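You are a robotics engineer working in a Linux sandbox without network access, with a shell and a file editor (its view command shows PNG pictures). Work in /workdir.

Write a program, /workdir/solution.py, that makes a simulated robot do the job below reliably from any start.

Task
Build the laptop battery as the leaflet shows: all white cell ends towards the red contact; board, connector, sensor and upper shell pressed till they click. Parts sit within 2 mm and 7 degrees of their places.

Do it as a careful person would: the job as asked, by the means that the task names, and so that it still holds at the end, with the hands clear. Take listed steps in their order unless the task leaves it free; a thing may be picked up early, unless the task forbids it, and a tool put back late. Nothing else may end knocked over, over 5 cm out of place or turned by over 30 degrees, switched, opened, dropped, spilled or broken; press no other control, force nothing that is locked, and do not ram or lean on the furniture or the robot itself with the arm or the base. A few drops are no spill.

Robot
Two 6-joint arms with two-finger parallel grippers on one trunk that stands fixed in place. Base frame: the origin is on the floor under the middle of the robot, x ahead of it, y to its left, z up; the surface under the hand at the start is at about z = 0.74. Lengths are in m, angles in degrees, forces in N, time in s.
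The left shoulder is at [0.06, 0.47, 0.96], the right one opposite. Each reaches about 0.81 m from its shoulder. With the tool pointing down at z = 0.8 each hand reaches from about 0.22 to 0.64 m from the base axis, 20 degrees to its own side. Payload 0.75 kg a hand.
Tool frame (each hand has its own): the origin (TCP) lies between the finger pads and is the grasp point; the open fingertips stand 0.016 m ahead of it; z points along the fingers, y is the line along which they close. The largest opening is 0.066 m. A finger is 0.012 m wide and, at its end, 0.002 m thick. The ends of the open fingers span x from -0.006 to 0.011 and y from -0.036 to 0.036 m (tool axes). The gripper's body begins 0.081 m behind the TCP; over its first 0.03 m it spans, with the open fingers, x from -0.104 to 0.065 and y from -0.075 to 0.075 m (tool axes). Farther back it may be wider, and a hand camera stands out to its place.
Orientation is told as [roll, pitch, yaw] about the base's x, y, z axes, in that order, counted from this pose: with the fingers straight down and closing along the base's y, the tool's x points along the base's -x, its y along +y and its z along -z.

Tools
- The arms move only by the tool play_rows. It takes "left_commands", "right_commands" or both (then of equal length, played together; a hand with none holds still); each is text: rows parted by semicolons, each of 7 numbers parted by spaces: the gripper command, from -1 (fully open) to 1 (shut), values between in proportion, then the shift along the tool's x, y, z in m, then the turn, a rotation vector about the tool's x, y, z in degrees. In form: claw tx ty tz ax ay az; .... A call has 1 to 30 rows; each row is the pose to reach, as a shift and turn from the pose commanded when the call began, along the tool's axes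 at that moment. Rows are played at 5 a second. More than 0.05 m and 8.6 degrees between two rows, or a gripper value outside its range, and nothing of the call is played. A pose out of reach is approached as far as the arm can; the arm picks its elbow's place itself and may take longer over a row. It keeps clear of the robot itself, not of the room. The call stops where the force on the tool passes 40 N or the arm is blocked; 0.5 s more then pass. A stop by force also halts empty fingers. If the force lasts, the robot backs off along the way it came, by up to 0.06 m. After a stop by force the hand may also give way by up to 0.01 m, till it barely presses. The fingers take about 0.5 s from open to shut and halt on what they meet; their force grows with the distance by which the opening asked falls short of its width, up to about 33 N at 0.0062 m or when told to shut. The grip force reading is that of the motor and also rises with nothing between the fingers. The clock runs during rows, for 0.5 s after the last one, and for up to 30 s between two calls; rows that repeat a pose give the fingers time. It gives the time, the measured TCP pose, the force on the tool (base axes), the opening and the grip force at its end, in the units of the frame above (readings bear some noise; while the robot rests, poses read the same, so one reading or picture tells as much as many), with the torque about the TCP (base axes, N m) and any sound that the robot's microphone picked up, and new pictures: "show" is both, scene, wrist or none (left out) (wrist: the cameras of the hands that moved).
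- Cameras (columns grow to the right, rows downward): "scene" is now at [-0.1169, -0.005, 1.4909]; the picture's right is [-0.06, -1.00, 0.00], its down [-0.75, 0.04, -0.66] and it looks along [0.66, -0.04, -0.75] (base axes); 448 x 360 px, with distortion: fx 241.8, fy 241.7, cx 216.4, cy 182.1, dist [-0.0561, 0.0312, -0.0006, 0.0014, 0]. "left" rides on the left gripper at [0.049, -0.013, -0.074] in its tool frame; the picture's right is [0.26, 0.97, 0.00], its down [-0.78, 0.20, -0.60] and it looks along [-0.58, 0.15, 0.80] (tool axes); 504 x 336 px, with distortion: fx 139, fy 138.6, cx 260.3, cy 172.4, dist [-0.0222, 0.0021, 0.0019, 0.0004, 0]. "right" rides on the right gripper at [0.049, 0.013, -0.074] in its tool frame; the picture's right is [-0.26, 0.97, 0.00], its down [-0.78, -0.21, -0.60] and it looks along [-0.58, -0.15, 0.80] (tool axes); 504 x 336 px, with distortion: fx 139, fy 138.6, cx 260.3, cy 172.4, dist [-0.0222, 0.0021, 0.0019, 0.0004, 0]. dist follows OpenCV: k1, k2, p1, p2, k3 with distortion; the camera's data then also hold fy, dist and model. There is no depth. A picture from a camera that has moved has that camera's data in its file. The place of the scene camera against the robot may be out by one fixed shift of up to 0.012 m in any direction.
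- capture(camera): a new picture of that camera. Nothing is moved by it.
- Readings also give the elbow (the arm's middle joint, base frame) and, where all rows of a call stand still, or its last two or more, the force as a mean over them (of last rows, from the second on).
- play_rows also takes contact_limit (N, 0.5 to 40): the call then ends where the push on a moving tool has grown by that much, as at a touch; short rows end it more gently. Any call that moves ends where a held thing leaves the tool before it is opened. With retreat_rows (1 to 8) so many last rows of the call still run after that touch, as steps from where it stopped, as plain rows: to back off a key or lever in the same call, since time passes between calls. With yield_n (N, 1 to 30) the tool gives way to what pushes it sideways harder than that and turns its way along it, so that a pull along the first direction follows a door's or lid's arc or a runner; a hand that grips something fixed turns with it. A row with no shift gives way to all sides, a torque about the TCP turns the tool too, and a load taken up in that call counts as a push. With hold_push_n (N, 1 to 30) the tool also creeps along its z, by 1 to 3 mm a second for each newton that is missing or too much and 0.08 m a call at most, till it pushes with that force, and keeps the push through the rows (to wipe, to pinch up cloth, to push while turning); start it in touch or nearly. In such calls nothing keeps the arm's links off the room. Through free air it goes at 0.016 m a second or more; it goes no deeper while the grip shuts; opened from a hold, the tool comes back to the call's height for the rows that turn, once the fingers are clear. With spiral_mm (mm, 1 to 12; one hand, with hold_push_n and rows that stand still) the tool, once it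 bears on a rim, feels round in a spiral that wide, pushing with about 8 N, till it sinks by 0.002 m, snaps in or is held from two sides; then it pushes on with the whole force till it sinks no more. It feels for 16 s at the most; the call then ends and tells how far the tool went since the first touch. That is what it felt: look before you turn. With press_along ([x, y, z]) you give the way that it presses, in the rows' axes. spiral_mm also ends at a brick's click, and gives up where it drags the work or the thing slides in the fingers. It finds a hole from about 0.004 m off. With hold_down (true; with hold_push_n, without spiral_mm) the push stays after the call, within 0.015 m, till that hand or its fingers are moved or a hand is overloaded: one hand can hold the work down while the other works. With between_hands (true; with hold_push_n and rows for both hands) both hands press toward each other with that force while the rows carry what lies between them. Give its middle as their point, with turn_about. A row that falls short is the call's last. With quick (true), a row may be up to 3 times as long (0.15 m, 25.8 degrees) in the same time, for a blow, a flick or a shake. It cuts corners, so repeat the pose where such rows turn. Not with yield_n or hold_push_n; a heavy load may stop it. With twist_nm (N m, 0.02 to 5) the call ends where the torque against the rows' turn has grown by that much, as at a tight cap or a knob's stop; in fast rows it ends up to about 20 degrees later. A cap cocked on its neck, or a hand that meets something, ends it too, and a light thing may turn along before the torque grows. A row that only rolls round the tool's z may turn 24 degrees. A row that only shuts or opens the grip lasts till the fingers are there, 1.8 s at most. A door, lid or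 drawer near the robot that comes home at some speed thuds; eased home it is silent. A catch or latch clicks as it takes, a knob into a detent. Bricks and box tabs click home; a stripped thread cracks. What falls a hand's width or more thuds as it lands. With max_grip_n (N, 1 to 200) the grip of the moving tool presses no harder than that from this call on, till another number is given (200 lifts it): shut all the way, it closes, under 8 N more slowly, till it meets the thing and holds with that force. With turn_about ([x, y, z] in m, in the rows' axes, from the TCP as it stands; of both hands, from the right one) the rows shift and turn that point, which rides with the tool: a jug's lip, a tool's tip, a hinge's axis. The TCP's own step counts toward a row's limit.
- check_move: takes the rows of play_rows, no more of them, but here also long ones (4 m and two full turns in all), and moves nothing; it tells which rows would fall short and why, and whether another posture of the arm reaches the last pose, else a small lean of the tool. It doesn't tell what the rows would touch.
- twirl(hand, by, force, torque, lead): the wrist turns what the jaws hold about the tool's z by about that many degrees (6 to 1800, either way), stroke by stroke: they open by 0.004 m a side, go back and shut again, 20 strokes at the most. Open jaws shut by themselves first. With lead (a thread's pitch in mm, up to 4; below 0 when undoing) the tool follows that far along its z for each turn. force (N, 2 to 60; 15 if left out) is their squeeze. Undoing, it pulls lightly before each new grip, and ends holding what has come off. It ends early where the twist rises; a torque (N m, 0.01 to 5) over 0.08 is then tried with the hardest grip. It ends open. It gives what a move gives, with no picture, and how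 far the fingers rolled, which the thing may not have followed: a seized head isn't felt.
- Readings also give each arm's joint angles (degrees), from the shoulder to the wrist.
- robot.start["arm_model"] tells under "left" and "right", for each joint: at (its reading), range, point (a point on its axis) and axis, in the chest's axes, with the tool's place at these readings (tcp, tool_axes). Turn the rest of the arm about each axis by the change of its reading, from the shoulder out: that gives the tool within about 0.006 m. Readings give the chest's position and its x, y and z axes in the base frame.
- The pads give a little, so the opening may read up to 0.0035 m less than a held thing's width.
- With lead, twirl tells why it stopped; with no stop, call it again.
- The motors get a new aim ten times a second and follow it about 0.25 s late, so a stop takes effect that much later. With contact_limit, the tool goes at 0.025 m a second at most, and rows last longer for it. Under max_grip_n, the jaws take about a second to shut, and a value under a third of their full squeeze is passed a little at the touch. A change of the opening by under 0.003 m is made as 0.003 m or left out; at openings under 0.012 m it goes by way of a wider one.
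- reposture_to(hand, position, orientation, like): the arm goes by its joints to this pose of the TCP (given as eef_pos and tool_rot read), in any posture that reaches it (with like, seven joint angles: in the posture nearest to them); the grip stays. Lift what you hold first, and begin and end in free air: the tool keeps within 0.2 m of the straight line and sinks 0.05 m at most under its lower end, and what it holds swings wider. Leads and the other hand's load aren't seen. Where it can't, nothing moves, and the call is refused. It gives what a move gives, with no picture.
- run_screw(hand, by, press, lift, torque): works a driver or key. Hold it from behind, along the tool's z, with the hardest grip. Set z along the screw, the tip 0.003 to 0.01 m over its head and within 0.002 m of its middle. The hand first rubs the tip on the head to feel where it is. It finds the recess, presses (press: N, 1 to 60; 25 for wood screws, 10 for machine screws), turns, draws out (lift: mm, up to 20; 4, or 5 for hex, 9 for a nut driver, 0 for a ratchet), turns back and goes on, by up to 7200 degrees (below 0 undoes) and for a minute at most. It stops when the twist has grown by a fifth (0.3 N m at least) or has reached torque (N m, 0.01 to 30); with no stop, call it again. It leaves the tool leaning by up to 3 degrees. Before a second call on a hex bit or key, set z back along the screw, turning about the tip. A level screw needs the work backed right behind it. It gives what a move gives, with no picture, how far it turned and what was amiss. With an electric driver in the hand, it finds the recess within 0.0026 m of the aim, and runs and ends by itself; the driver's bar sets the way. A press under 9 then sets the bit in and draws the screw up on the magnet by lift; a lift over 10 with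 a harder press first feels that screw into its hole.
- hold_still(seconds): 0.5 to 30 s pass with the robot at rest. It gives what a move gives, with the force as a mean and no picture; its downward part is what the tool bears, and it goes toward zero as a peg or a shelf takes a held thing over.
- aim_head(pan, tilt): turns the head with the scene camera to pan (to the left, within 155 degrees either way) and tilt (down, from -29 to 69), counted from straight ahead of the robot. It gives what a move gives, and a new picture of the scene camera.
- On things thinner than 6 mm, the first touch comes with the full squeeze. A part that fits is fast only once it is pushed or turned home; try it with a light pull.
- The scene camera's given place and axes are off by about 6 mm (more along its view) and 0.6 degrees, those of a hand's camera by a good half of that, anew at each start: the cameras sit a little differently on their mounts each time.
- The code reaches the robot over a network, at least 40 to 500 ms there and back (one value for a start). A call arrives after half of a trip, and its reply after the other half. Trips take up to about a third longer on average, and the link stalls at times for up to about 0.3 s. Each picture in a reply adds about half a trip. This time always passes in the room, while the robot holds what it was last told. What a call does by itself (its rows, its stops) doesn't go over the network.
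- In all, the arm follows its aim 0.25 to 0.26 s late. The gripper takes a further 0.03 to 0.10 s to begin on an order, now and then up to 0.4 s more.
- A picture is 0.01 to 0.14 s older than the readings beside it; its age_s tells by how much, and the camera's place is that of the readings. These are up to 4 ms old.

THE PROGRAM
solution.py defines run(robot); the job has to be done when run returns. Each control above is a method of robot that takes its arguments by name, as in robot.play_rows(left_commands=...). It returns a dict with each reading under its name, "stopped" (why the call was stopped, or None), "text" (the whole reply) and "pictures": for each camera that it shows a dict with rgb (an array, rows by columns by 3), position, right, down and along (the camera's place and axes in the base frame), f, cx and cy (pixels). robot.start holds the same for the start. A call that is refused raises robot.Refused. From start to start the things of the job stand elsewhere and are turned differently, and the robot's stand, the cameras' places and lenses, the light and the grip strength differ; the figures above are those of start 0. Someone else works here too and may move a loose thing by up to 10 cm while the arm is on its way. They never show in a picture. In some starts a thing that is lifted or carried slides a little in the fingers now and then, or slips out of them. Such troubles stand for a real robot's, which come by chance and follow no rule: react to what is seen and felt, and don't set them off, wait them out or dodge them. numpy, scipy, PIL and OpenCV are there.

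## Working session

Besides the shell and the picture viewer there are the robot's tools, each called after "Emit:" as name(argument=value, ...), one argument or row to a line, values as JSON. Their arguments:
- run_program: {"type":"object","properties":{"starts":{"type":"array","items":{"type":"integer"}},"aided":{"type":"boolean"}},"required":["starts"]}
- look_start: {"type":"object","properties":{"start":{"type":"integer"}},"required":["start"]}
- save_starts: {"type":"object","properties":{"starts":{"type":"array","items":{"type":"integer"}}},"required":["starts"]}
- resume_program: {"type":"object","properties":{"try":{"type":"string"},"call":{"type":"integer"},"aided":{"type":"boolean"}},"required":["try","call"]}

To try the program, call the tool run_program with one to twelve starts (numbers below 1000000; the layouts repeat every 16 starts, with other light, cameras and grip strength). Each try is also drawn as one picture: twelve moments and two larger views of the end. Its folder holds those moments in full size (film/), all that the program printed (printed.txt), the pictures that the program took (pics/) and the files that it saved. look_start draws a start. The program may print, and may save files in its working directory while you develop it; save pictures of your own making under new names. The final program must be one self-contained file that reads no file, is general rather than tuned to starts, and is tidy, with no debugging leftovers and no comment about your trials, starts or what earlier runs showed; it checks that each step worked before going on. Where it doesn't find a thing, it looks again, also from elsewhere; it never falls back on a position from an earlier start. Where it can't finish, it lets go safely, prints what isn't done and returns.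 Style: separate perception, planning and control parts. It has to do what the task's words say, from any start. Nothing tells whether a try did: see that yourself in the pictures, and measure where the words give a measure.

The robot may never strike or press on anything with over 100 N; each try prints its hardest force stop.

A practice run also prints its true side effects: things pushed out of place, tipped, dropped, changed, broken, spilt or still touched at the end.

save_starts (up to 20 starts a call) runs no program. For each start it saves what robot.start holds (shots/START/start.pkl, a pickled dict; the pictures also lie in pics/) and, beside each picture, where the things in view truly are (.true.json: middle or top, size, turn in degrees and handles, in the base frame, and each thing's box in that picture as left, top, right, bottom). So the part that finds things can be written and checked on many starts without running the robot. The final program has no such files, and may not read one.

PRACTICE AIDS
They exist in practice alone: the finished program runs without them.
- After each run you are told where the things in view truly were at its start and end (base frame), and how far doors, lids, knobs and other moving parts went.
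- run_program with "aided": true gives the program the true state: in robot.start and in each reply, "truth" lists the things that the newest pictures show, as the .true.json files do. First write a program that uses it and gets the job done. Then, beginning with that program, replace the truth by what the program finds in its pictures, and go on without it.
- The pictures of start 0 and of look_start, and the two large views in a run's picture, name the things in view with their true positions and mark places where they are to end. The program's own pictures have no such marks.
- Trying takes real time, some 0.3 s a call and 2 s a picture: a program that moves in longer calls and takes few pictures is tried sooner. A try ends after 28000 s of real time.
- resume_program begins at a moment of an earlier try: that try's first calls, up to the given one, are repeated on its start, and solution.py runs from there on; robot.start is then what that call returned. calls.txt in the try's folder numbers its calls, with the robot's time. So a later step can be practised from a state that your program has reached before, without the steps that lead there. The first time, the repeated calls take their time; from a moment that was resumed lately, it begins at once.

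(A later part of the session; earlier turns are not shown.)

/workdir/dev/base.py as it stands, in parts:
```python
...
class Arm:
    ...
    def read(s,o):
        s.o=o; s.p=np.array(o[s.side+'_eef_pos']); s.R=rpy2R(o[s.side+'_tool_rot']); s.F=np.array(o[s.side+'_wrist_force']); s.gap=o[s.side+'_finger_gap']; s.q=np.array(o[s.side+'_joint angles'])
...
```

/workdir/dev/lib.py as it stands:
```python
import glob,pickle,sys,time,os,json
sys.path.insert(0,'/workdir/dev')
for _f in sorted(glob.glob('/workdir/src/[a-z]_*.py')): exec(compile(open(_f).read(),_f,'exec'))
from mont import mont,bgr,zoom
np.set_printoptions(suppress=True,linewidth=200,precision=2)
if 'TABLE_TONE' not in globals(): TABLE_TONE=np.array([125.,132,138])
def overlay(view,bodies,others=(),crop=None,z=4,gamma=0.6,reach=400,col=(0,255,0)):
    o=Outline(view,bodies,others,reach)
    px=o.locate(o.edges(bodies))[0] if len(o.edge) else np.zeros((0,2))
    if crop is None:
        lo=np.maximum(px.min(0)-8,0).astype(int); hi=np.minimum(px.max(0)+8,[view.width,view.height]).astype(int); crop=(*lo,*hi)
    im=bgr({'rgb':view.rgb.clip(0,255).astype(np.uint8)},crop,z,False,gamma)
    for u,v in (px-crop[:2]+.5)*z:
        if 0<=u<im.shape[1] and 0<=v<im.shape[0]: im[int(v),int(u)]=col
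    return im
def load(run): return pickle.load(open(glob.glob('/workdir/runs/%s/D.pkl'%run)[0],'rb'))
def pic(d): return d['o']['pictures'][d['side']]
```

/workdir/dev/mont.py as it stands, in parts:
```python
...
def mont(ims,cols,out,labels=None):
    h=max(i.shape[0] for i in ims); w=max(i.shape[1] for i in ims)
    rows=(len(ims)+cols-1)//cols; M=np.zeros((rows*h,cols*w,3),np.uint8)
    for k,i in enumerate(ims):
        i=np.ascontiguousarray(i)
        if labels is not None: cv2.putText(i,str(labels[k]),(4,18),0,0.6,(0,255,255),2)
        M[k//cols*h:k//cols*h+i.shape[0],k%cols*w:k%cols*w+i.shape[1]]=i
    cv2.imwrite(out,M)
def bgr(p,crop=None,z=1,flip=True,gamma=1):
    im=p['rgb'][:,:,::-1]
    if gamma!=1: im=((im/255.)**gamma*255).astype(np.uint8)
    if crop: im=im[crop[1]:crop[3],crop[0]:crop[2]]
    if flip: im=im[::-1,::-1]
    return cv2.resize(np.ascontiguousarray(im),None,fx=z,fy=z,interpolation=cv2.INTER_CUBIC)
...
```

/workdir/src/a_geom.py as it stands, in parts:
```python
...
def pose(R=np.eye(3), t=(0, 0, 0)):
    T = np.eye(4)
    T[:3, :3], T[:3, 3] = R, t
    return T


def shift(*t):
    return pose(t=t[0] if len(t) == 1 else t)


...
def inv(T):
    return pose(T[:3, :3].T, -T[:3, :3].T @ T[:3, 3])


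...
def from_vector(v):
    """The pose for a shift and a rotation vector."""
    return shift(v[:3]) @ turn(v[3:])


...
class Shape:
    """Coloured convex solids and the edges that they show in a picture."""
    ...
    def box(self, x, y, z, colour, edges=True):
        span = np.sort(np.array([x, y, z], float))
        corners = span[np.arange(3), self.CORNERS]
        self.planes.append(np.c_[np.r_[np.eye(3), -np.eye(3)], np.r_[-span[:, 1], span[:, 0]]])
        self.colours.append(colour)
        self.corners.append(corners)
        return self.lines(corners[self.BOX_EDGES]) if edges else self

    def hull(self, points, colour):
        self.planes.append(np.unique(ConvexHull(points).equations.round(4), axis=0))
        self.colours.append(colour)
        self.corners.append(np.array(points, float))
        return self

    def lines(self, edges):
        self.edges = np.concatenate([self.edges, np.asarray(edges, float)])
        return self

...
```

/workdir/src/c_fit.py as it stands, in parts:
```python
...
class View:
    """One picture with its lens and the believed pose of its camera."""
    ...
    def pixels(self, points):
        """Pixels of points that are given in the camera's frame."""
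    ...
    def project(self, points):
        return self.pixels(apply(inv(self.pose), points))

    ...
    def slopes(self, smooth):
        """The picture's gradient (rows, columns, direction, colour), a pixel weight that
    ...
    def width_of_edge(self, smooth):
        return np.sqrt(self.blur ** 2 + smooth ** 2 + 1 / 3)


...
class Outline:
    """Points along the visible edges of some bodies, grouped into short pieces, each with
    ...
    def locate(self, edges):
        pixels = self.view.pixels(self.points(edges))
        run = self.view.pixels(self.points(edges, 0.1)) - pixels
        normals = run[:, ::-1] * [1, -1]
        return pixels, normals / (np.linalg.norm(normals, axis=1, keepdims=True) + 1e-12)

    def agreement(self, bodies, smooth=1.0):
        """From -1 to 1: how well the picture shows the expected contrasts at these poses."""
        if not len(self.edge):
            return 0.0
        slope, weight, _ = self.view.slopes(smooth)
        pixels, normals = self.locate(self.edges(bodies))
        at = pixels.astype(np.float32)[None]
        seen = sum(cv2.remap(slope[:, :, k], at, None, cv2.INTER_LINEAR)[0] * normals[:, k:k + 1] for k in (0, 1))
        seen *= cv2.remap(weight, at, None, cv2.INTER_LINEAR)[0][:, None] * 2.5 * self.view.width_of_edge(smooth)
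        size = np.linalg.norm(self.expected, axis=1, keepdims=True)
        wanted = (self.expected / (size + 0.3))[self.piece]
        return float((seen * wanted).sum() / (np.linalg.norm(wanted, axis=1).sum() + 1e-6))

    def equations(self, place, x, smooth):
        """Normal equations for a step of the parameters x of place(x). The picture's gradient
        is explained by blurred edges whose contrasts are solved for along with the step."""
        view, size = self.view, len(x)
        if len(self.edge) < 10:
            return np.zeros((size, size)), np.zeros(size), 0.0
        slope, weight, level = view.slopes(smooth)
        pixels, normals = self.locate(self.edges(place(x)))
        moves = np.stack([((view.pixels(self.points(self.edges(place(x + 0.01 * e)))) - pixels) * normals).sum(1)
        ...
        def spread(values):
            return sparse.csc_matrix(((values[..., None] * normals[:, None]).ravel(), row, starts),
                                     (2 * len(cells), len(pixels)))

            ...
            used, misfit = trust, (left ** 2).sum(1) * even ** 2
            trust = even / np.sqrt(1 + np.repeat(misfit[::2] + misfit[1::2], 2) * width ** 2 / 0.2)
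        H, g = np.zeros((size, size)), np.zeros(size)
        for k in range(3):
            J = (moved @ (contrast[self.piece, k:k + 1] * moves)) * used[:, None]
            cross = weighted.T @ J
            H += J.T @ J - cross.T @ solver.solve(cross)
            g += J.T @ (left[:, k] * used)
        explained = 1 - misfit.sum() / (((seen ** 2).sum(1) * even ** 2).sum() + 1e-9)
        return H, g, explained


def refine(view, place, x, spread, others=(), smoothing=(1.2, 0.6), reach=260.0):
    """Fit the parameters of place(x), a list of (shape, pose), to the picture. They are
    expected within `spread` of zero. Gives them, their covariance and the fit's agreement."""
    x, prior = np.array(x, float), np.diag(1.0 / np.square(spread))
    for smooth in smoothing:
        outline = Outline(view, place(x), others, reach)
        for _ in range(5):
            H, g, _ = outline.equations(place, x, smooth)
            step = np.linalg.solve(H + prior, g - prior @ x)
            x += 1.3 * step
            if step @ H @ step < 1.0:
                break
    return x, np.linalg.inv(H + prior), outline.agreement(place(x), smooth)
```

View /workdir/v/a.png

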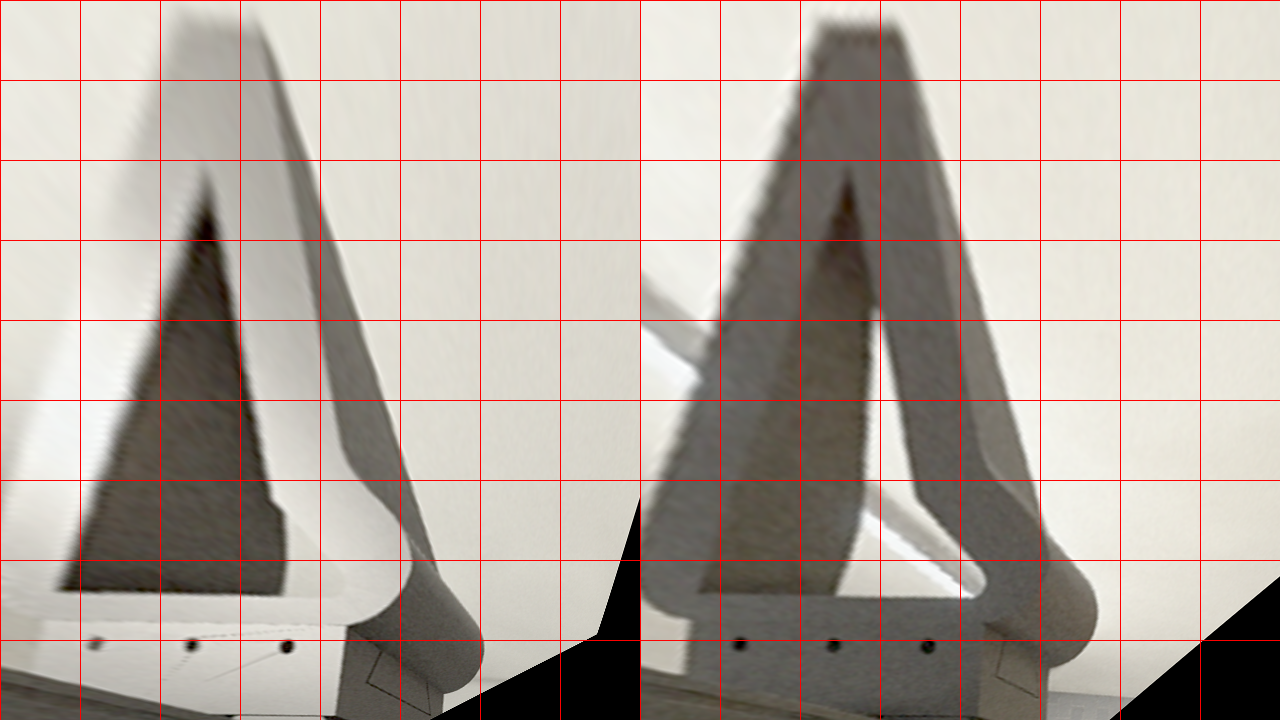

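```bash
cd /workdir; python3 - <<'EOF'
s=open('src/c_fit.py').read()
old=s[s.index("    def agreement(self"):s.index("    def equations(self")]
new='''    def scores(self, points, normals, chosen, smooth):
        """From -1 to 1, for each of a stack of placings of the chosen points: how well the
        picture shows the expected contrasts there."""
        view = self.view
        slope, weight, _ = view.slopes(smooth)
        size = np.linalg.norm(self.expected, axis=1, keepdims=True)
        wanted = (self.expected / (size + 0.3))[self.piece[chosen]].astype(np.float32)
        at = view.pixels(points).astype(np.float32)
        total = 0.0
        for k in (0, 1):
            seen = cv2.remap(slope[:, :, k] * weight[..., None], at, None, cv2.INTER_LINEAR)
            total += seen.reshape(len(at), -1) @ (wanted * normals[:, k:k + 1]).ravel()
        return total * 2.5 * view.width_of_edge(smooth) / (np.linalg.norm(wanted, axis=1).sum() + 1e-6)

    def agreement(self, bodies, smooth=0.6):
        if len(self.edge) < 10:
            return 0.0
        edges = self.edges(bodies)
        return float(self.scores(self.points(edges)[None], self.locate(edges)[1], slice(None), smooth)[0])

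    def search(self, place, x, spread, scales=(3.0, 1.6, 0.8), swarm=1500):
        """The parameters near x that agree best, by a swarm that is narrowed scale by scale."""
        if len(self.edge) < 10:
            return x
        chance, size = np.random.default_rng(len(self.edge)), len(x)
        chosen = slice(None, None, 1 + len(self.edge) // 300)
        edges = self.edges(place(x))
        points, normals = self.points(edges)[chosen], self.locate(edges)[1][chosen]
        moves = np.stack([self.points(self.edges(place(x + 0.01 * e)))[chosen] - points for e in np.diag(spread)])
        across = ((self.view.pixels(points + moves) - self.view.pixels(points)) * normals).sum(2) * 100
        steps = np.r_[np.zeros((1, size)), chance.normal(size=(swarm, size))]
        for scale in np.repeat(scales, 3):
            placed = points + 100 * np.tensordot(steps, moves, 1)
            score = self.scores(placed, normals, chosen, scale) - 0.002 * ((steps + x / spread) ** 2).sum(1)
            best = steps[np.argsort(-score)[:20]]
            tight = np.eye(size) * 4 + across @ across.T * size / (len(points) * scale ** 2)
            noise = chance.normal(size=(300, size)) @ np.linalg.inv(np.linalg.cholesky(tight))
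            steps = np.r_[best, np.repeat(best, 15, 0) + noise]
        return x + best[0] * spread

'''
s=s.replace(old,new)
open('src/c_fit.py','w').write(s)
EOF
cat > dev/fing1.py <<'EOF'
from lib import *
P0=dict(ax=7.2,bx=-2.3,y0=0.,toe=.09,lowx=-24.5,nx=18.,nz=-38.,t=1.,sl=.40,apx=.3,apz=0.,botx=-18.,botz=-54.3,kx=8.8,kz=-42.,lx=19.,lz=-51.5,lr=6.8,ly=24.5,basex=17.3,basey=6.8,tipz=16.)
BL=(42,42,42)
def finger(p,sg):
    g=type('P',(),p); s=Shape()
    I=lambda x,z:(x,sg*(g.y0+g.toe*(16-z)),z); O=lambda x,z:(x,sg*min(g.y0+g.t+g.sl*(16-z),g.ly),z)
    face=[(g.ax,g.tipz),(g.bx,g.tipz),(g.lowx,-45),(g.nx,g.nz)]
    s.hull([f(*q) for q in face for f in(I,O)]+[f(x,-57) for x in(g.lowx-1,g.nx) for f in (I,O)],BL)
    ring=[(g.lx+g.lr*np.cos(a),g.lz+g.lr*np.sin(a)) for a in np.radians([-90,-60,-30,0,25,50])]+[(g.nx,g.nz)]
    s.hull([f(*q) for q in ring+[(0,-57)] for f in(I,O)],BL)
    s.box((-19,g.basex),(sg*g.basey,sg*g.ly),(-85,-57),BL,False)
    s.lines([(I(*face[0]),I(*face[1])),(I(*face[1]),I(*face[2])),(I(*face[0]),I(*face[3])),(O(*face[0]),O(*face[3])),(I(*face[0]),O(*face[0])),
       (I(g.apx,g.apz),I(g.botx,g.botz)),(I(g.apx,g.apz),I(g.kx,g.kz)),(I(g.botx,g.botz),I(14,g.botz))])
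    return s
def hand(p,gap): return [(finger(p,sg),shift(0,sg*gap/2,0)) for sg in(-1,1)]
if __name__=='__main__':
    cams=[]
    for st in (1,6,8):
        F=[d for d in load('008_start%d'%st) if d['tag']=='finger']
        for k in (0,6):
            vs=[]
            for d in F[k:k+6]:
                v=View(pic(d),0.6); v.pose=inv(d['T'])@v.told; v.gap=d['gap']; vs.append(v)
            cams.append(vs)
    sp=np.array([3,3,7,.35,.35,.35]); C=[]
    def placed(v,p,c): 
        M=v.pose@inv(from_vector(c))@inv(v.pose); return [(s,M@T) for s,T in p]
    for vs in cams:
        v=vs[0]; h=hand(P0,v.gap); pl=lambda c:placed(v,h,c); t=time.time(); c=np.zeros(6)
        for _ in range(2): c=Outline(v,pl(c)).search(pl,c,sp)
        t1=time.time(); c2,_,a=refine(v,pl,c,sp); print(c,c2,a,t1-t,time.time()-t1); C.append(c2)
    N=list(P0); x=np.r_[np.zeros(len(N)),np.ravel(C)]; p0=np.array(list(P0.values())); sc=np.array([.02 if n in('toe','sl') else 1 for n in N])
    par=lambda d:dict(zip(N,p0+d*sc))
    pr=np.r_[[1e4 if n=='tipz' else .1 for n in N],np.tile(1/np.array([6,6,20,.35,.35,.35])**2,6)]
    for it in range(6):
        H=np.diag(pr); g=-pr*x
        for i,vs in enumerate(cams):
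            idx=np.r_[np.arange(len(N)),len(N)+6*i+np.arange(6)]
            for v in vs[:4]:
                pl=lambda y:placed(v,hand(par(y[:len(N)]),v.gap),y[len(N):])
                h,gg,_=Outline(v,pl(x[idx])).equations(pl,x[idx],1.2 if it<2 else .6); H[np.ix_(idx,idx)]+=h*.1; g[idx]+=gg*.1
        st=np.linalg.solve(H,g); x+=st; print(it,abs(st).max())
    p=par(x[:len(N)]); print({k:round(float(v),3) for k,v in p.items()}); C=x[len(N):].reshape(6,6); print(C)
    print(np.array([vs[0].pose[:3,:3]@c[:3] for vs,c in zip(cams,C)]))
    pickle.dump((p,C),open('dev/fing1.pkl','wb'))
    mont([overlay(cams[i][k],placed(cams[i][k],hand(p,cams[i][k].gap),C[i]),crop=(130,115,400,250),z=3) for i,k in((0,0),(1,2),(2,1),(3,4),(4,0),(5,5))],2,'v/a.png')
EOF
dev/py dev/fing1.py
```

```text
[-0.19  2.53 -1.22  0.17  0.11 -0.14] [-0.89  2.16 -1.04 -0.03  0.47 -0.15] 0.7468475300533166 0.21979570388793945 0.07822060585021973
[-2.41  2.    4.35  0.33  0.06 -0.09] [-2.38  2.17  4.23  0.41 -0.01 -0.17] 0.7538392490057233 0.22080111503601074 0.08728766441345215
[ 2.8   1.85 -5.09 -0.02 -0.33  1.13] [ 3.4   2.15 -5.01  0.21 -0.67  1.19] 0.6683005675427179 0.22697091102600098 0.09119868278503418
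[-0.82  6.94  3.62 -0.11  0.26 -0.03] [-0.91  6.56  3.87 -0.31  0.35  0.09] 0.7413079679598834 0.22211313247680664 0.08241796493530273
[ 1.84  0.52 16.39  0.81 -0.43  0.51] [ 2.32  0.53 16.44  0.78 -0.77  0.52] 0.6455440977978699 0.20745396614074707 0.11653757095336914
[ 3.32  1.64 -1.08  0.71  0.27  0.09] [ 3.64  1.58 -0.85  0.81  0.1   0.17] 0.711773529429339 0.21456456184387207 0.09337687492370605
0 1.9656800647814736
1 0.7444146412586433
2 2.3780681422584724
3 0.8428956621363257
4 0.8597924791182996
5 1.7026881983299642
{'ax': 7.8, 'bx': -2.393, 'y0': 0.089, 'toe': 0.103, 'lowx': -25.232, 'nx': 17.805, 'nz': -37.764, 't': 0.8, 'sl': 0.4, 'apx': 1.457, 'apz': 0.319, 'botx': -18.021, 'botz': -53.296, 'kx': 10.242, 'kz': -41.705, 'lx': 19.0, 'lz': -51.5, 'lr': 6.8, 'ly': 25.115, 'basex': 17.3, 'basey': 6.8, 'tipz': 16.0}
[[-0.03  1.37 -1.34 -0.18  0.09 -0.02]
 [-2.31  1.34  3.78  0.16 -0.07 -0.21]
 [ 0.79  0.33 -5.34 -0.27  0.05  0.53]
 [-0.6   6.26  3.22 -0.33  0.14  0.01]
 [ 0.58 -1.35 17.   -0.05 -0.03  0.41]
 [ 3.76  0.66 -1.44  0.43  0.01  0.06]]
[[-0.3   0.05 -1.89]
 [-2.62 -3.09  2.24]
 [ 3.03  0.02 -4.48]
 [-6.56 -2.36 -1.15]
 [-8.62  2.86 14.45]
 [-0.64  3.72 -1.54]]
```

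View /workdir/v/a.png

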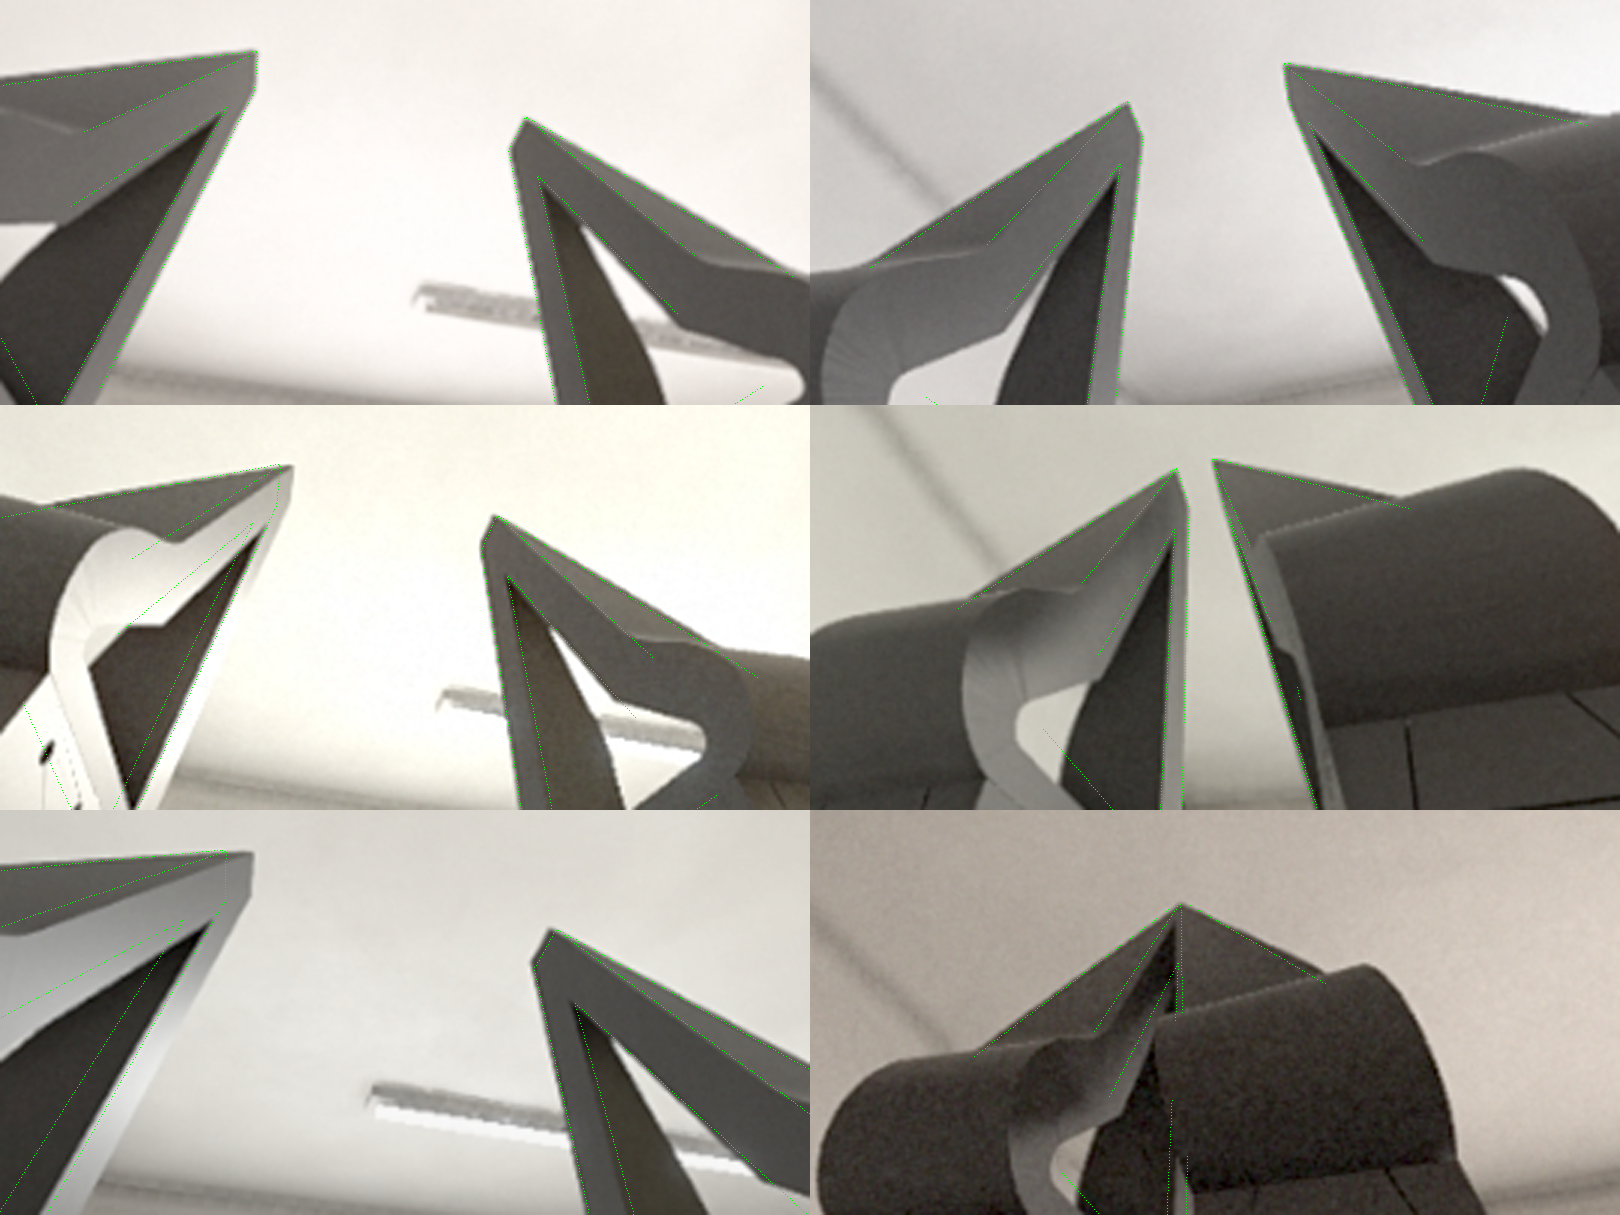

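```bash
cd /workdir; python3 - <<'EOF'
s=open('src/c_fit.py').read()
old=s[s.index("    def search(self"):s.index("    def equations(self")]
new='''    def linearise(self, place, x, spread):
        """Some of the points, their normals, and how they move for each parameter's spread."""
        chosen = slice(None, None, 1 + len(self.edge) // 300)
        edges = self.edges(place(x))
        points, normals = self.points(edges)[chosen], self.locate(edges)[1][chosen]
        moves = np.stack([self.points(self.edges(place(x + 0.01 * e)))[chosen] - points for e in np.diag(spread)])
        across = ((self.view.pixels(points + moves) - self.view.pixels(points)) * normals).sum(2)
        return chosen, points, normals, 100 * moves, 100 * across

'''
s=s.replace(old,new)
s=s[:s.index("def refine(")]+'''class Fit:
    """Fits parameters, which are expected within `spread` of zero, to pictures. A sight is a
    view, a function from the parameters to (shape, pose) pairs, and bodies that may hide them."""

    def __init__(self, sights, spread, x=None, reach=260.0):
        self.sights, self.spread, self.reach = sights, np.asarray(spread, float), reach
        self.x = np.zeros(len(spread)) if x is None else np.array(x, float)
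        self.information = np.zeros((len(spread), len(spread)))
        self.agreement = self.length = 0.0

    def outlines(self):
        found = [(Outline(view, place(self.x), others, self.reach), place) for view, place, others in self.sights]
        return [(outline, place) for outline, place in found if len(outline.edge) >= 10]

    def search(self, scales=(3.0, 1.6, 0.8), swarm=1500):
        """Move to the best agreement that a swarm finds as it is narrowed scale by scale."""
        parts = [(outline, *outline.linearise(place, self.x, self.spread)) for outline, place in self.outlines()]
        if not parts:
            return self
        chance, size = np.random.default_rng(len(parts[0][2])), len(self.x)
        across = np.concatenate([part[-1] for part in parts], 1)
        steps = np.r_[np.zeros((1, size)), chance.normal(size=(swarm, size))]
        for scale in np.repeat(scales, 3):
            score = np.mean([outline.scores(points + np.tensordot(steps, moves, 1), normals, chosen, scale)
                             for outline, chosen, points, normals, moves, _ in parts], 0)
            best = steps[np.argsort(0.002 * ((steps + self.x / self.spread) ** 2).sum(1) - score)[:20]]
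            tight = 4 * np.eye(size) + across @ across.T * size / (across.shape[1] * scale ** 2)
            noise = chance.normal(size=(300, size)) @ np.linalg.inv(np.linalg.cholesky(tight))
            steps = np.r_[best, np.repeat(best, 15, 0) + noise]
        self.x = self.x + best[0] * self.spread
        return self

    def refine(self, smoothing=(1.0, 0.6)):
        prior = np.diag(self.spread ** -2.0)
        for smooth in smoothing:
            outlines = self.outlines()
            for _ in range(5 if outlines else 0):
                H, g = map(sum, zip(*(outline.equations(place, self.x, smooth) for outline, place in outlines)))
                step = np.linalg.solve(H + prior, g - prior @ self.x)
                self.x, self.information = self.x + 1.2 * step, H
                if step @ H @ step < 1.0:
                    break
        self.length = sum(len(outline.edge) for outline, _ in outlines)
        self.agreement = sum(len(outline.edge) * outline.agreement(place(self.x))
                             for outline, place in outlines) / max(self.length, 1)
        return self

    @property
    def covariance(self):
        return np.linalg.inv(self.information + np.diag(self.spread ** -2.0))
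'''
s=s.replace('''        if len(self.edge) < 10:
            return np.zeros((size, size)), np.zeros(size), 0.0
''','').replace('''        explained = 1 - misfit.sum() / (((seen ** 2).sum(1) * even ** 2).sum() + 1e-9)
        return H, g, explained''','''        return H, g''')
open('src/c_fit.py','w').write(s)
s=open('dev/fing1.py').read()
s=s.replace("""            for d in F[k:k+6]:
""","""            for d in [d for d in load('008_start%d'%st) if d['tag']=='shell' and d['side']==F[k]['side']][:6]+F[k:k+6]:
""")
a=s.index("        v=vs[0]; h=hand"); b=s.index("    N=list(P0)")
s=s[:a]+"""        t=time.time(); f=Fit([(v,lambda c,v=v,h=hand(P0,v.gap):placed(v,h,c),()) for v in vs[:4]],sp).search().search((1.6,.8),300).refine(); print(f.x,f.agreement,time.time()-t); C.append(f.x)
"""+s[b:]
s=s.replace("for v in vs[:4]:\n                pl","for v in vs[:11]:\n                pl").replace("h,gg,_=","h,gg=").replace("((0,0),(1,2),(2,1),(3,4),(4,0),(5,5))","((0,0),(1,8),(2,7),(3,10),(4,6),(4,1))").replace("sp=np.array([3,3,7,","sp=np.array([3,3,9,")
open('dev/fing1.py','w').write(s)
EOF
dev/py dev/fing1.py
```

```text
[-0.24  2.19 -1.45 -0.04  0.28  0.1 ] 0.5348918634615649 1.3398354053497314
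[-1.6   2.27  4.57  0.5  -0.26  0.22] 0.5008836662514047 1.070378065109253
[  0.89   4.05 -13.17   0.11  -0.22   0.47] 0.5246358641044654 1.2044892311096191
[-1.5   6.14  4.16 -0.2   0.6   0.11] 0.5306250615723835 1.3178176879882812
[-3.18  2.09  8.23  0.65  0.62 -0.36] 0.4662379741331414 1.3092434406280518
[ 2.93  1.64 -1.13  0.72  0.07  0.07] 0.4428489054225691 1.272550344467163
0 3.4169209575654103
1 3.494559668373788
2 3.234927382088194
3 2.716624711407429
4 2.4897559416587085
5 2.436939398972769
{'ax': 8.072, 'bx': -1.819, 'y0': 0.08, 'toe': 0.104, 'lowx': -24.58, 'nx': 18.224, 'nz': -37.946, 't': 1.952, 'sl': 0.415, 'apx': 0.793, 'apz': -0.97, 'botx': -17.361, 'botz': -53.625, 'kx': 8.875, 'kz': -41.99, 'lx': 19.0, 'lz': -51.5, 'lr': 6.8, 'ly': 24.5, 'basex': 17.3, 'basey': 6.8, 'tipz': 16.0}
[[  0.1    1.04  -2.02  -0.19   0.11   0.08]
 [ -2.73   0.94   3.53   0.16   0.14  -0.27]
 [ -0.6    2.68 -13.86  -0.03   0.34   0.32]
 [ -1.     5.32   3.07  -0.57   0.27  -0.  ]
 [ -1.46   1.07   7.66   0.29   0.06  -0.04]
 [  3.44  -0.29  -1.14   0.19  -0.03  -0.02]]
[[  0.39  -0.    -2.24]
 [ -2.07  -3.38   2.27]
 [  5.76  -2.14 -12.72]
 [ -5.64  -2.53  -0.71]
 [ -5.63  -0.01   5.5 ]
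 [  0.01   3.56  -0.74]]
```

View /workdir/v/a.png

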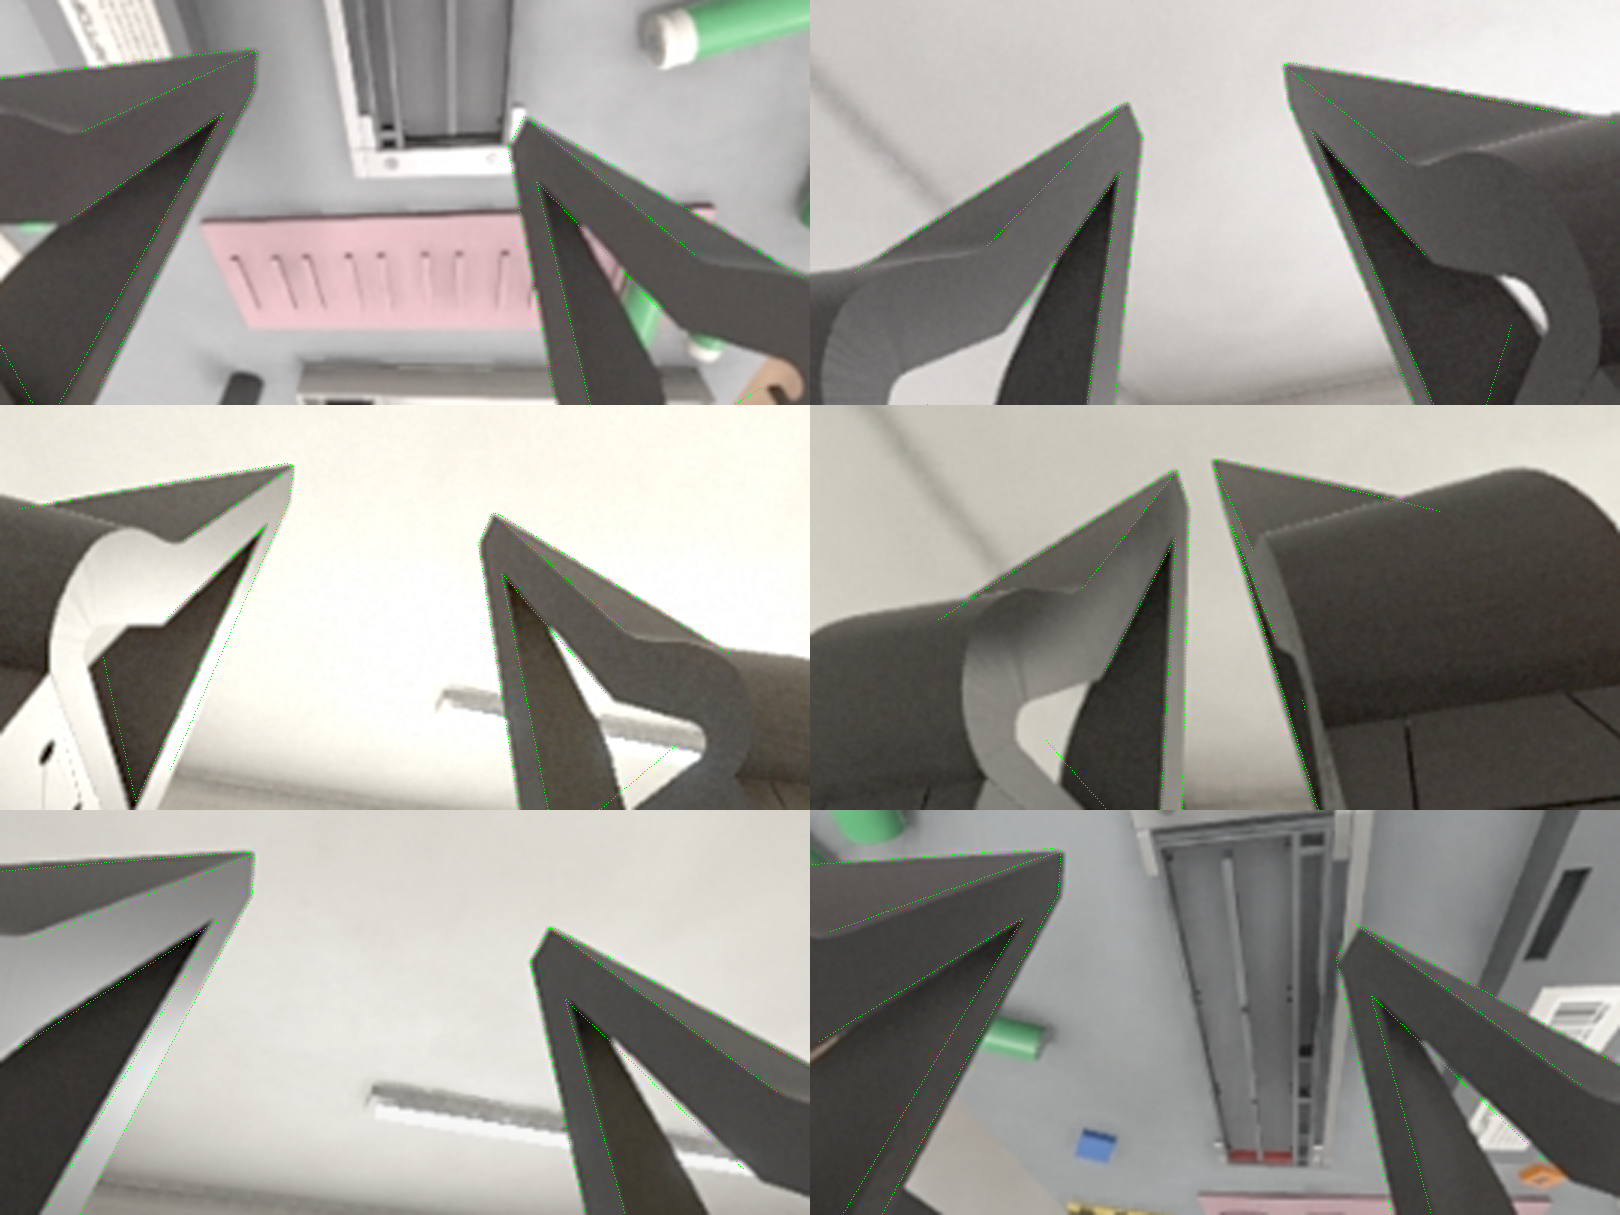

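```bash
cd /workdir; sed -i 's/sg\*min(g.y0+g.t+g.sl\*(16-z),g.ly)/sg*(g.y0+g.t+g.sl*(16-max(z,-38)))/; s/for it in range(6)/for it in range(7)/' dev/fing1.py; dev/py dev/fing1.py | tail -n 15 | head -9; cat > /tmp/a.py <<'EOF'
from lib import *
C=pickle.load(open('dev/fing1.pkl','rb'))[1]
def truth(st):
    out=[]
    for f in glob.glob(f'/workdir/shots/{st}/pics/*.true.json'): out+=json.load(open(f))['things']
    return out
ims=[]
for name,r in (('control board',60),('connector',30),('heat sensor',30)):
  for i,st in enumerate((1,6,8)):
    D=load('008_start%d'%st); t=[t for t in truth(st) if t['name']==name][0]
    for d in D:
        if d['tag']==name:
            v=View(pic(d)); v.pose=v.told@from_vector(C[2*i+(d['side']=='right')]); u=v.project(np.array(t['centre'])*1000).round().astype(int)
            im=cv2.getRectSubPix(bgr(pic(d),flip=False,gamma=.7),(2*r,2*r),(float(u[0]),float(u[1]))); ims.append(cv2.resize(im,(300,300),interpolation=cv2.INTER_CUBIC))
mont(ims,6,'v/a.png')
EOF
dev/py /tmp/a.py
```

```text
5 2.348053516492246
6 2.1815815387585076
{'ax': 7.725, 'bx': -2.205, 'y0': 0.118, 'toe': 0.101, 'lowx': -24.584, 'nx': 18.113, 'nz': -37.978, 't': 1.383, 'sl': 0.444, 'apx': 3.045, 'apz': 0.628, 'botx': -17.98, 'botz': -53.82, 'kx': 9.103, 'kz': -41.941, 'lx': 19.0, 'lz': -51.5, 'lr': 6.8, 'ly': 24.5, 'basex': 17.3, 'basey': 6.8, 'tipz': 16.0}
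[[ -0.02   1.21  -1.88  -0.28   0.12  -0.04]
 [ -2.18   1.2    3.66   0.14  -0.11  -0.04]
 [ -0.64   2.59 -13.61  -0.21   0.33   0.34]
 [ -0.72   5.84   3.03  -0.5    0.16   0.1 ]
 [ -1.63   1.49   7.71   0.33   0.09  -0.18]
 [  3.54   0.25  -1.14   0.31  -0.04   0.04]]
```

View /workdir/v/a.png

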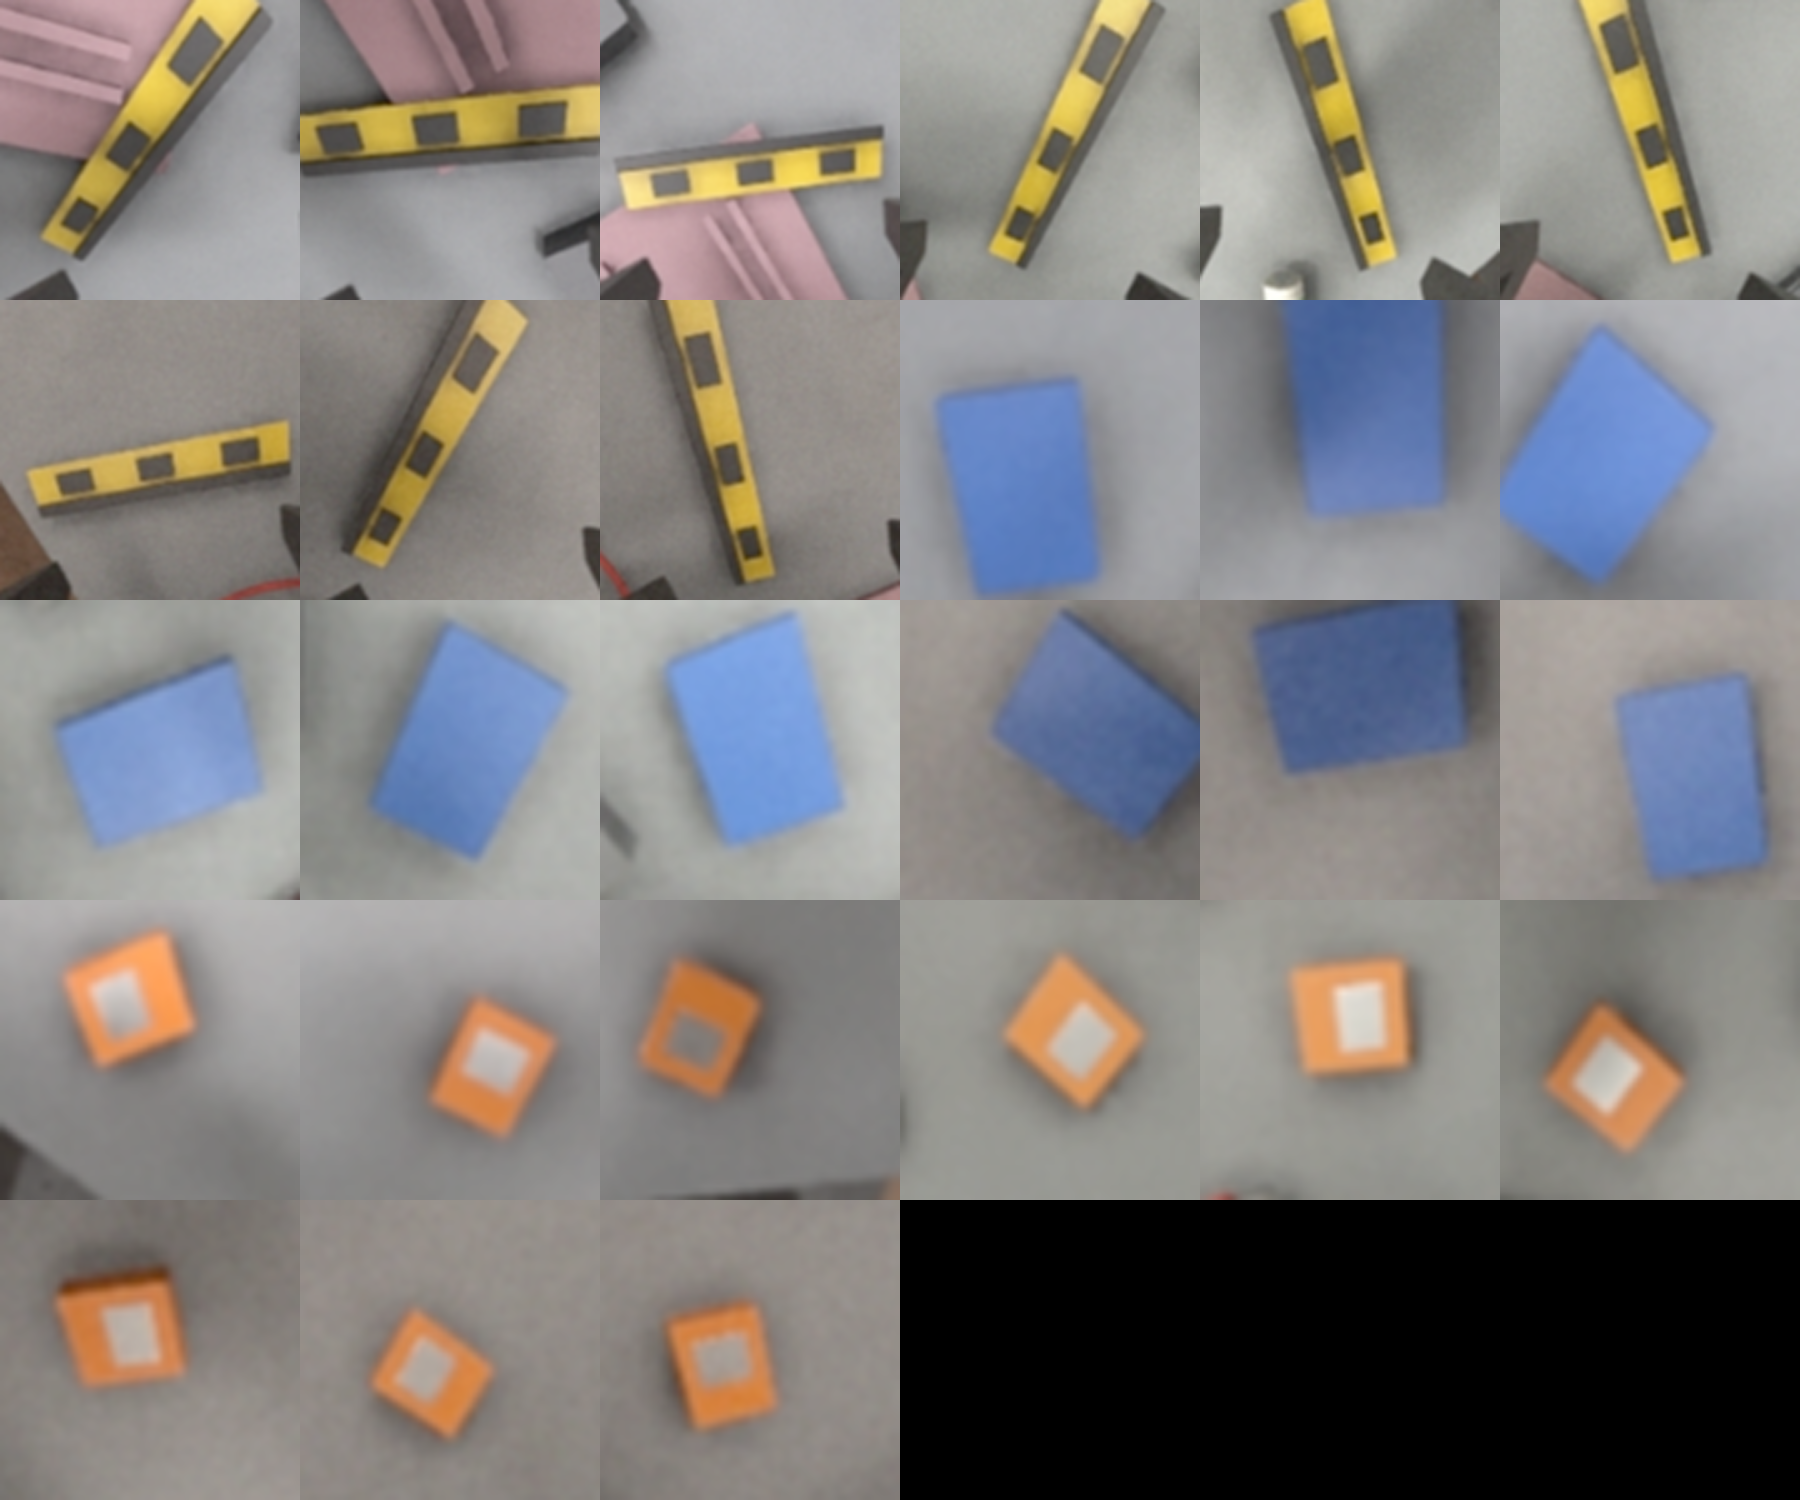

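```bash
cd /workdir; cat > /tmp/b.py <<'EOF'
from lib import *
for r in ('003_start0','004_start2','005_start2'):
    D=load(r); print(r,[(i,d[0]) for i,d in enumerate(D)])
EOF
dev/py /tmp/b.py; sed -i "s/(('control board',60),('connector',30),('heat sensor',30))/(('upper battery shell',125),('battery cell',50),('minus contact',36),('bridge contact',36),('plus contact',36))/; s/mont(ims,6/mont(ims,7/; s/(300,300)/(260,260)/" /tmp/a.py; sed -i "s/t=\[t for t in truth(st) if t\['name'\]==name\]\[0\]/ts=[t for t in truth(st) if t['name']==name]/; s/v=View(pic(d)); /v=View(pic(d)); t=min(ts,key=lambda t:np.linalg.norm(np.array(t['centre'])*1000-apply(d['T'],[25,0,60]))); /" /tmp/a.py; dev/py /tmp/a.py
```

```text
003_start0 [(0, 'leaf'), (1, 'leaf'), (2, 'leaf'), (3, 'leaf'), (4, 'leaf'), (5, 'leaf'), (6, 'shell'), (7, 'shell'), (8, 'shell'), (9, 'shell'), (10, 'shell'), (11, 'shell'), (12, 'shell'), (13, 'shell'), (14, 'shell'), (15, 'board'), (16, 'board'), (17, 'conn'), (18, 'upper'), (19, 'sensor')]
004_start2 [(0, 'leaf'), (1, 'leaf'), (2, 'leaf'), (3, 'leaf'), (4, 'leaf'), (5, 'shell'), (6, 'shell'), (7, 'shell'), (8, 'shell'), (9, 'shell'), (10, 'shell'), (11, 'shell'), (12, 'shell'), (13, 'shell'), (14, 'contacts'), (15, 'contacts'), (16, 'rest'), (17, 'board'), (18, 'upper'), (19, 'sensor')]
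005_start2 [(0, 'leaf'), (1, 'leaf'), (2, 'leaf'), (3, 'leaf'), (4, 'conn'), (5, 'conn'), (6, 'conn')]
```

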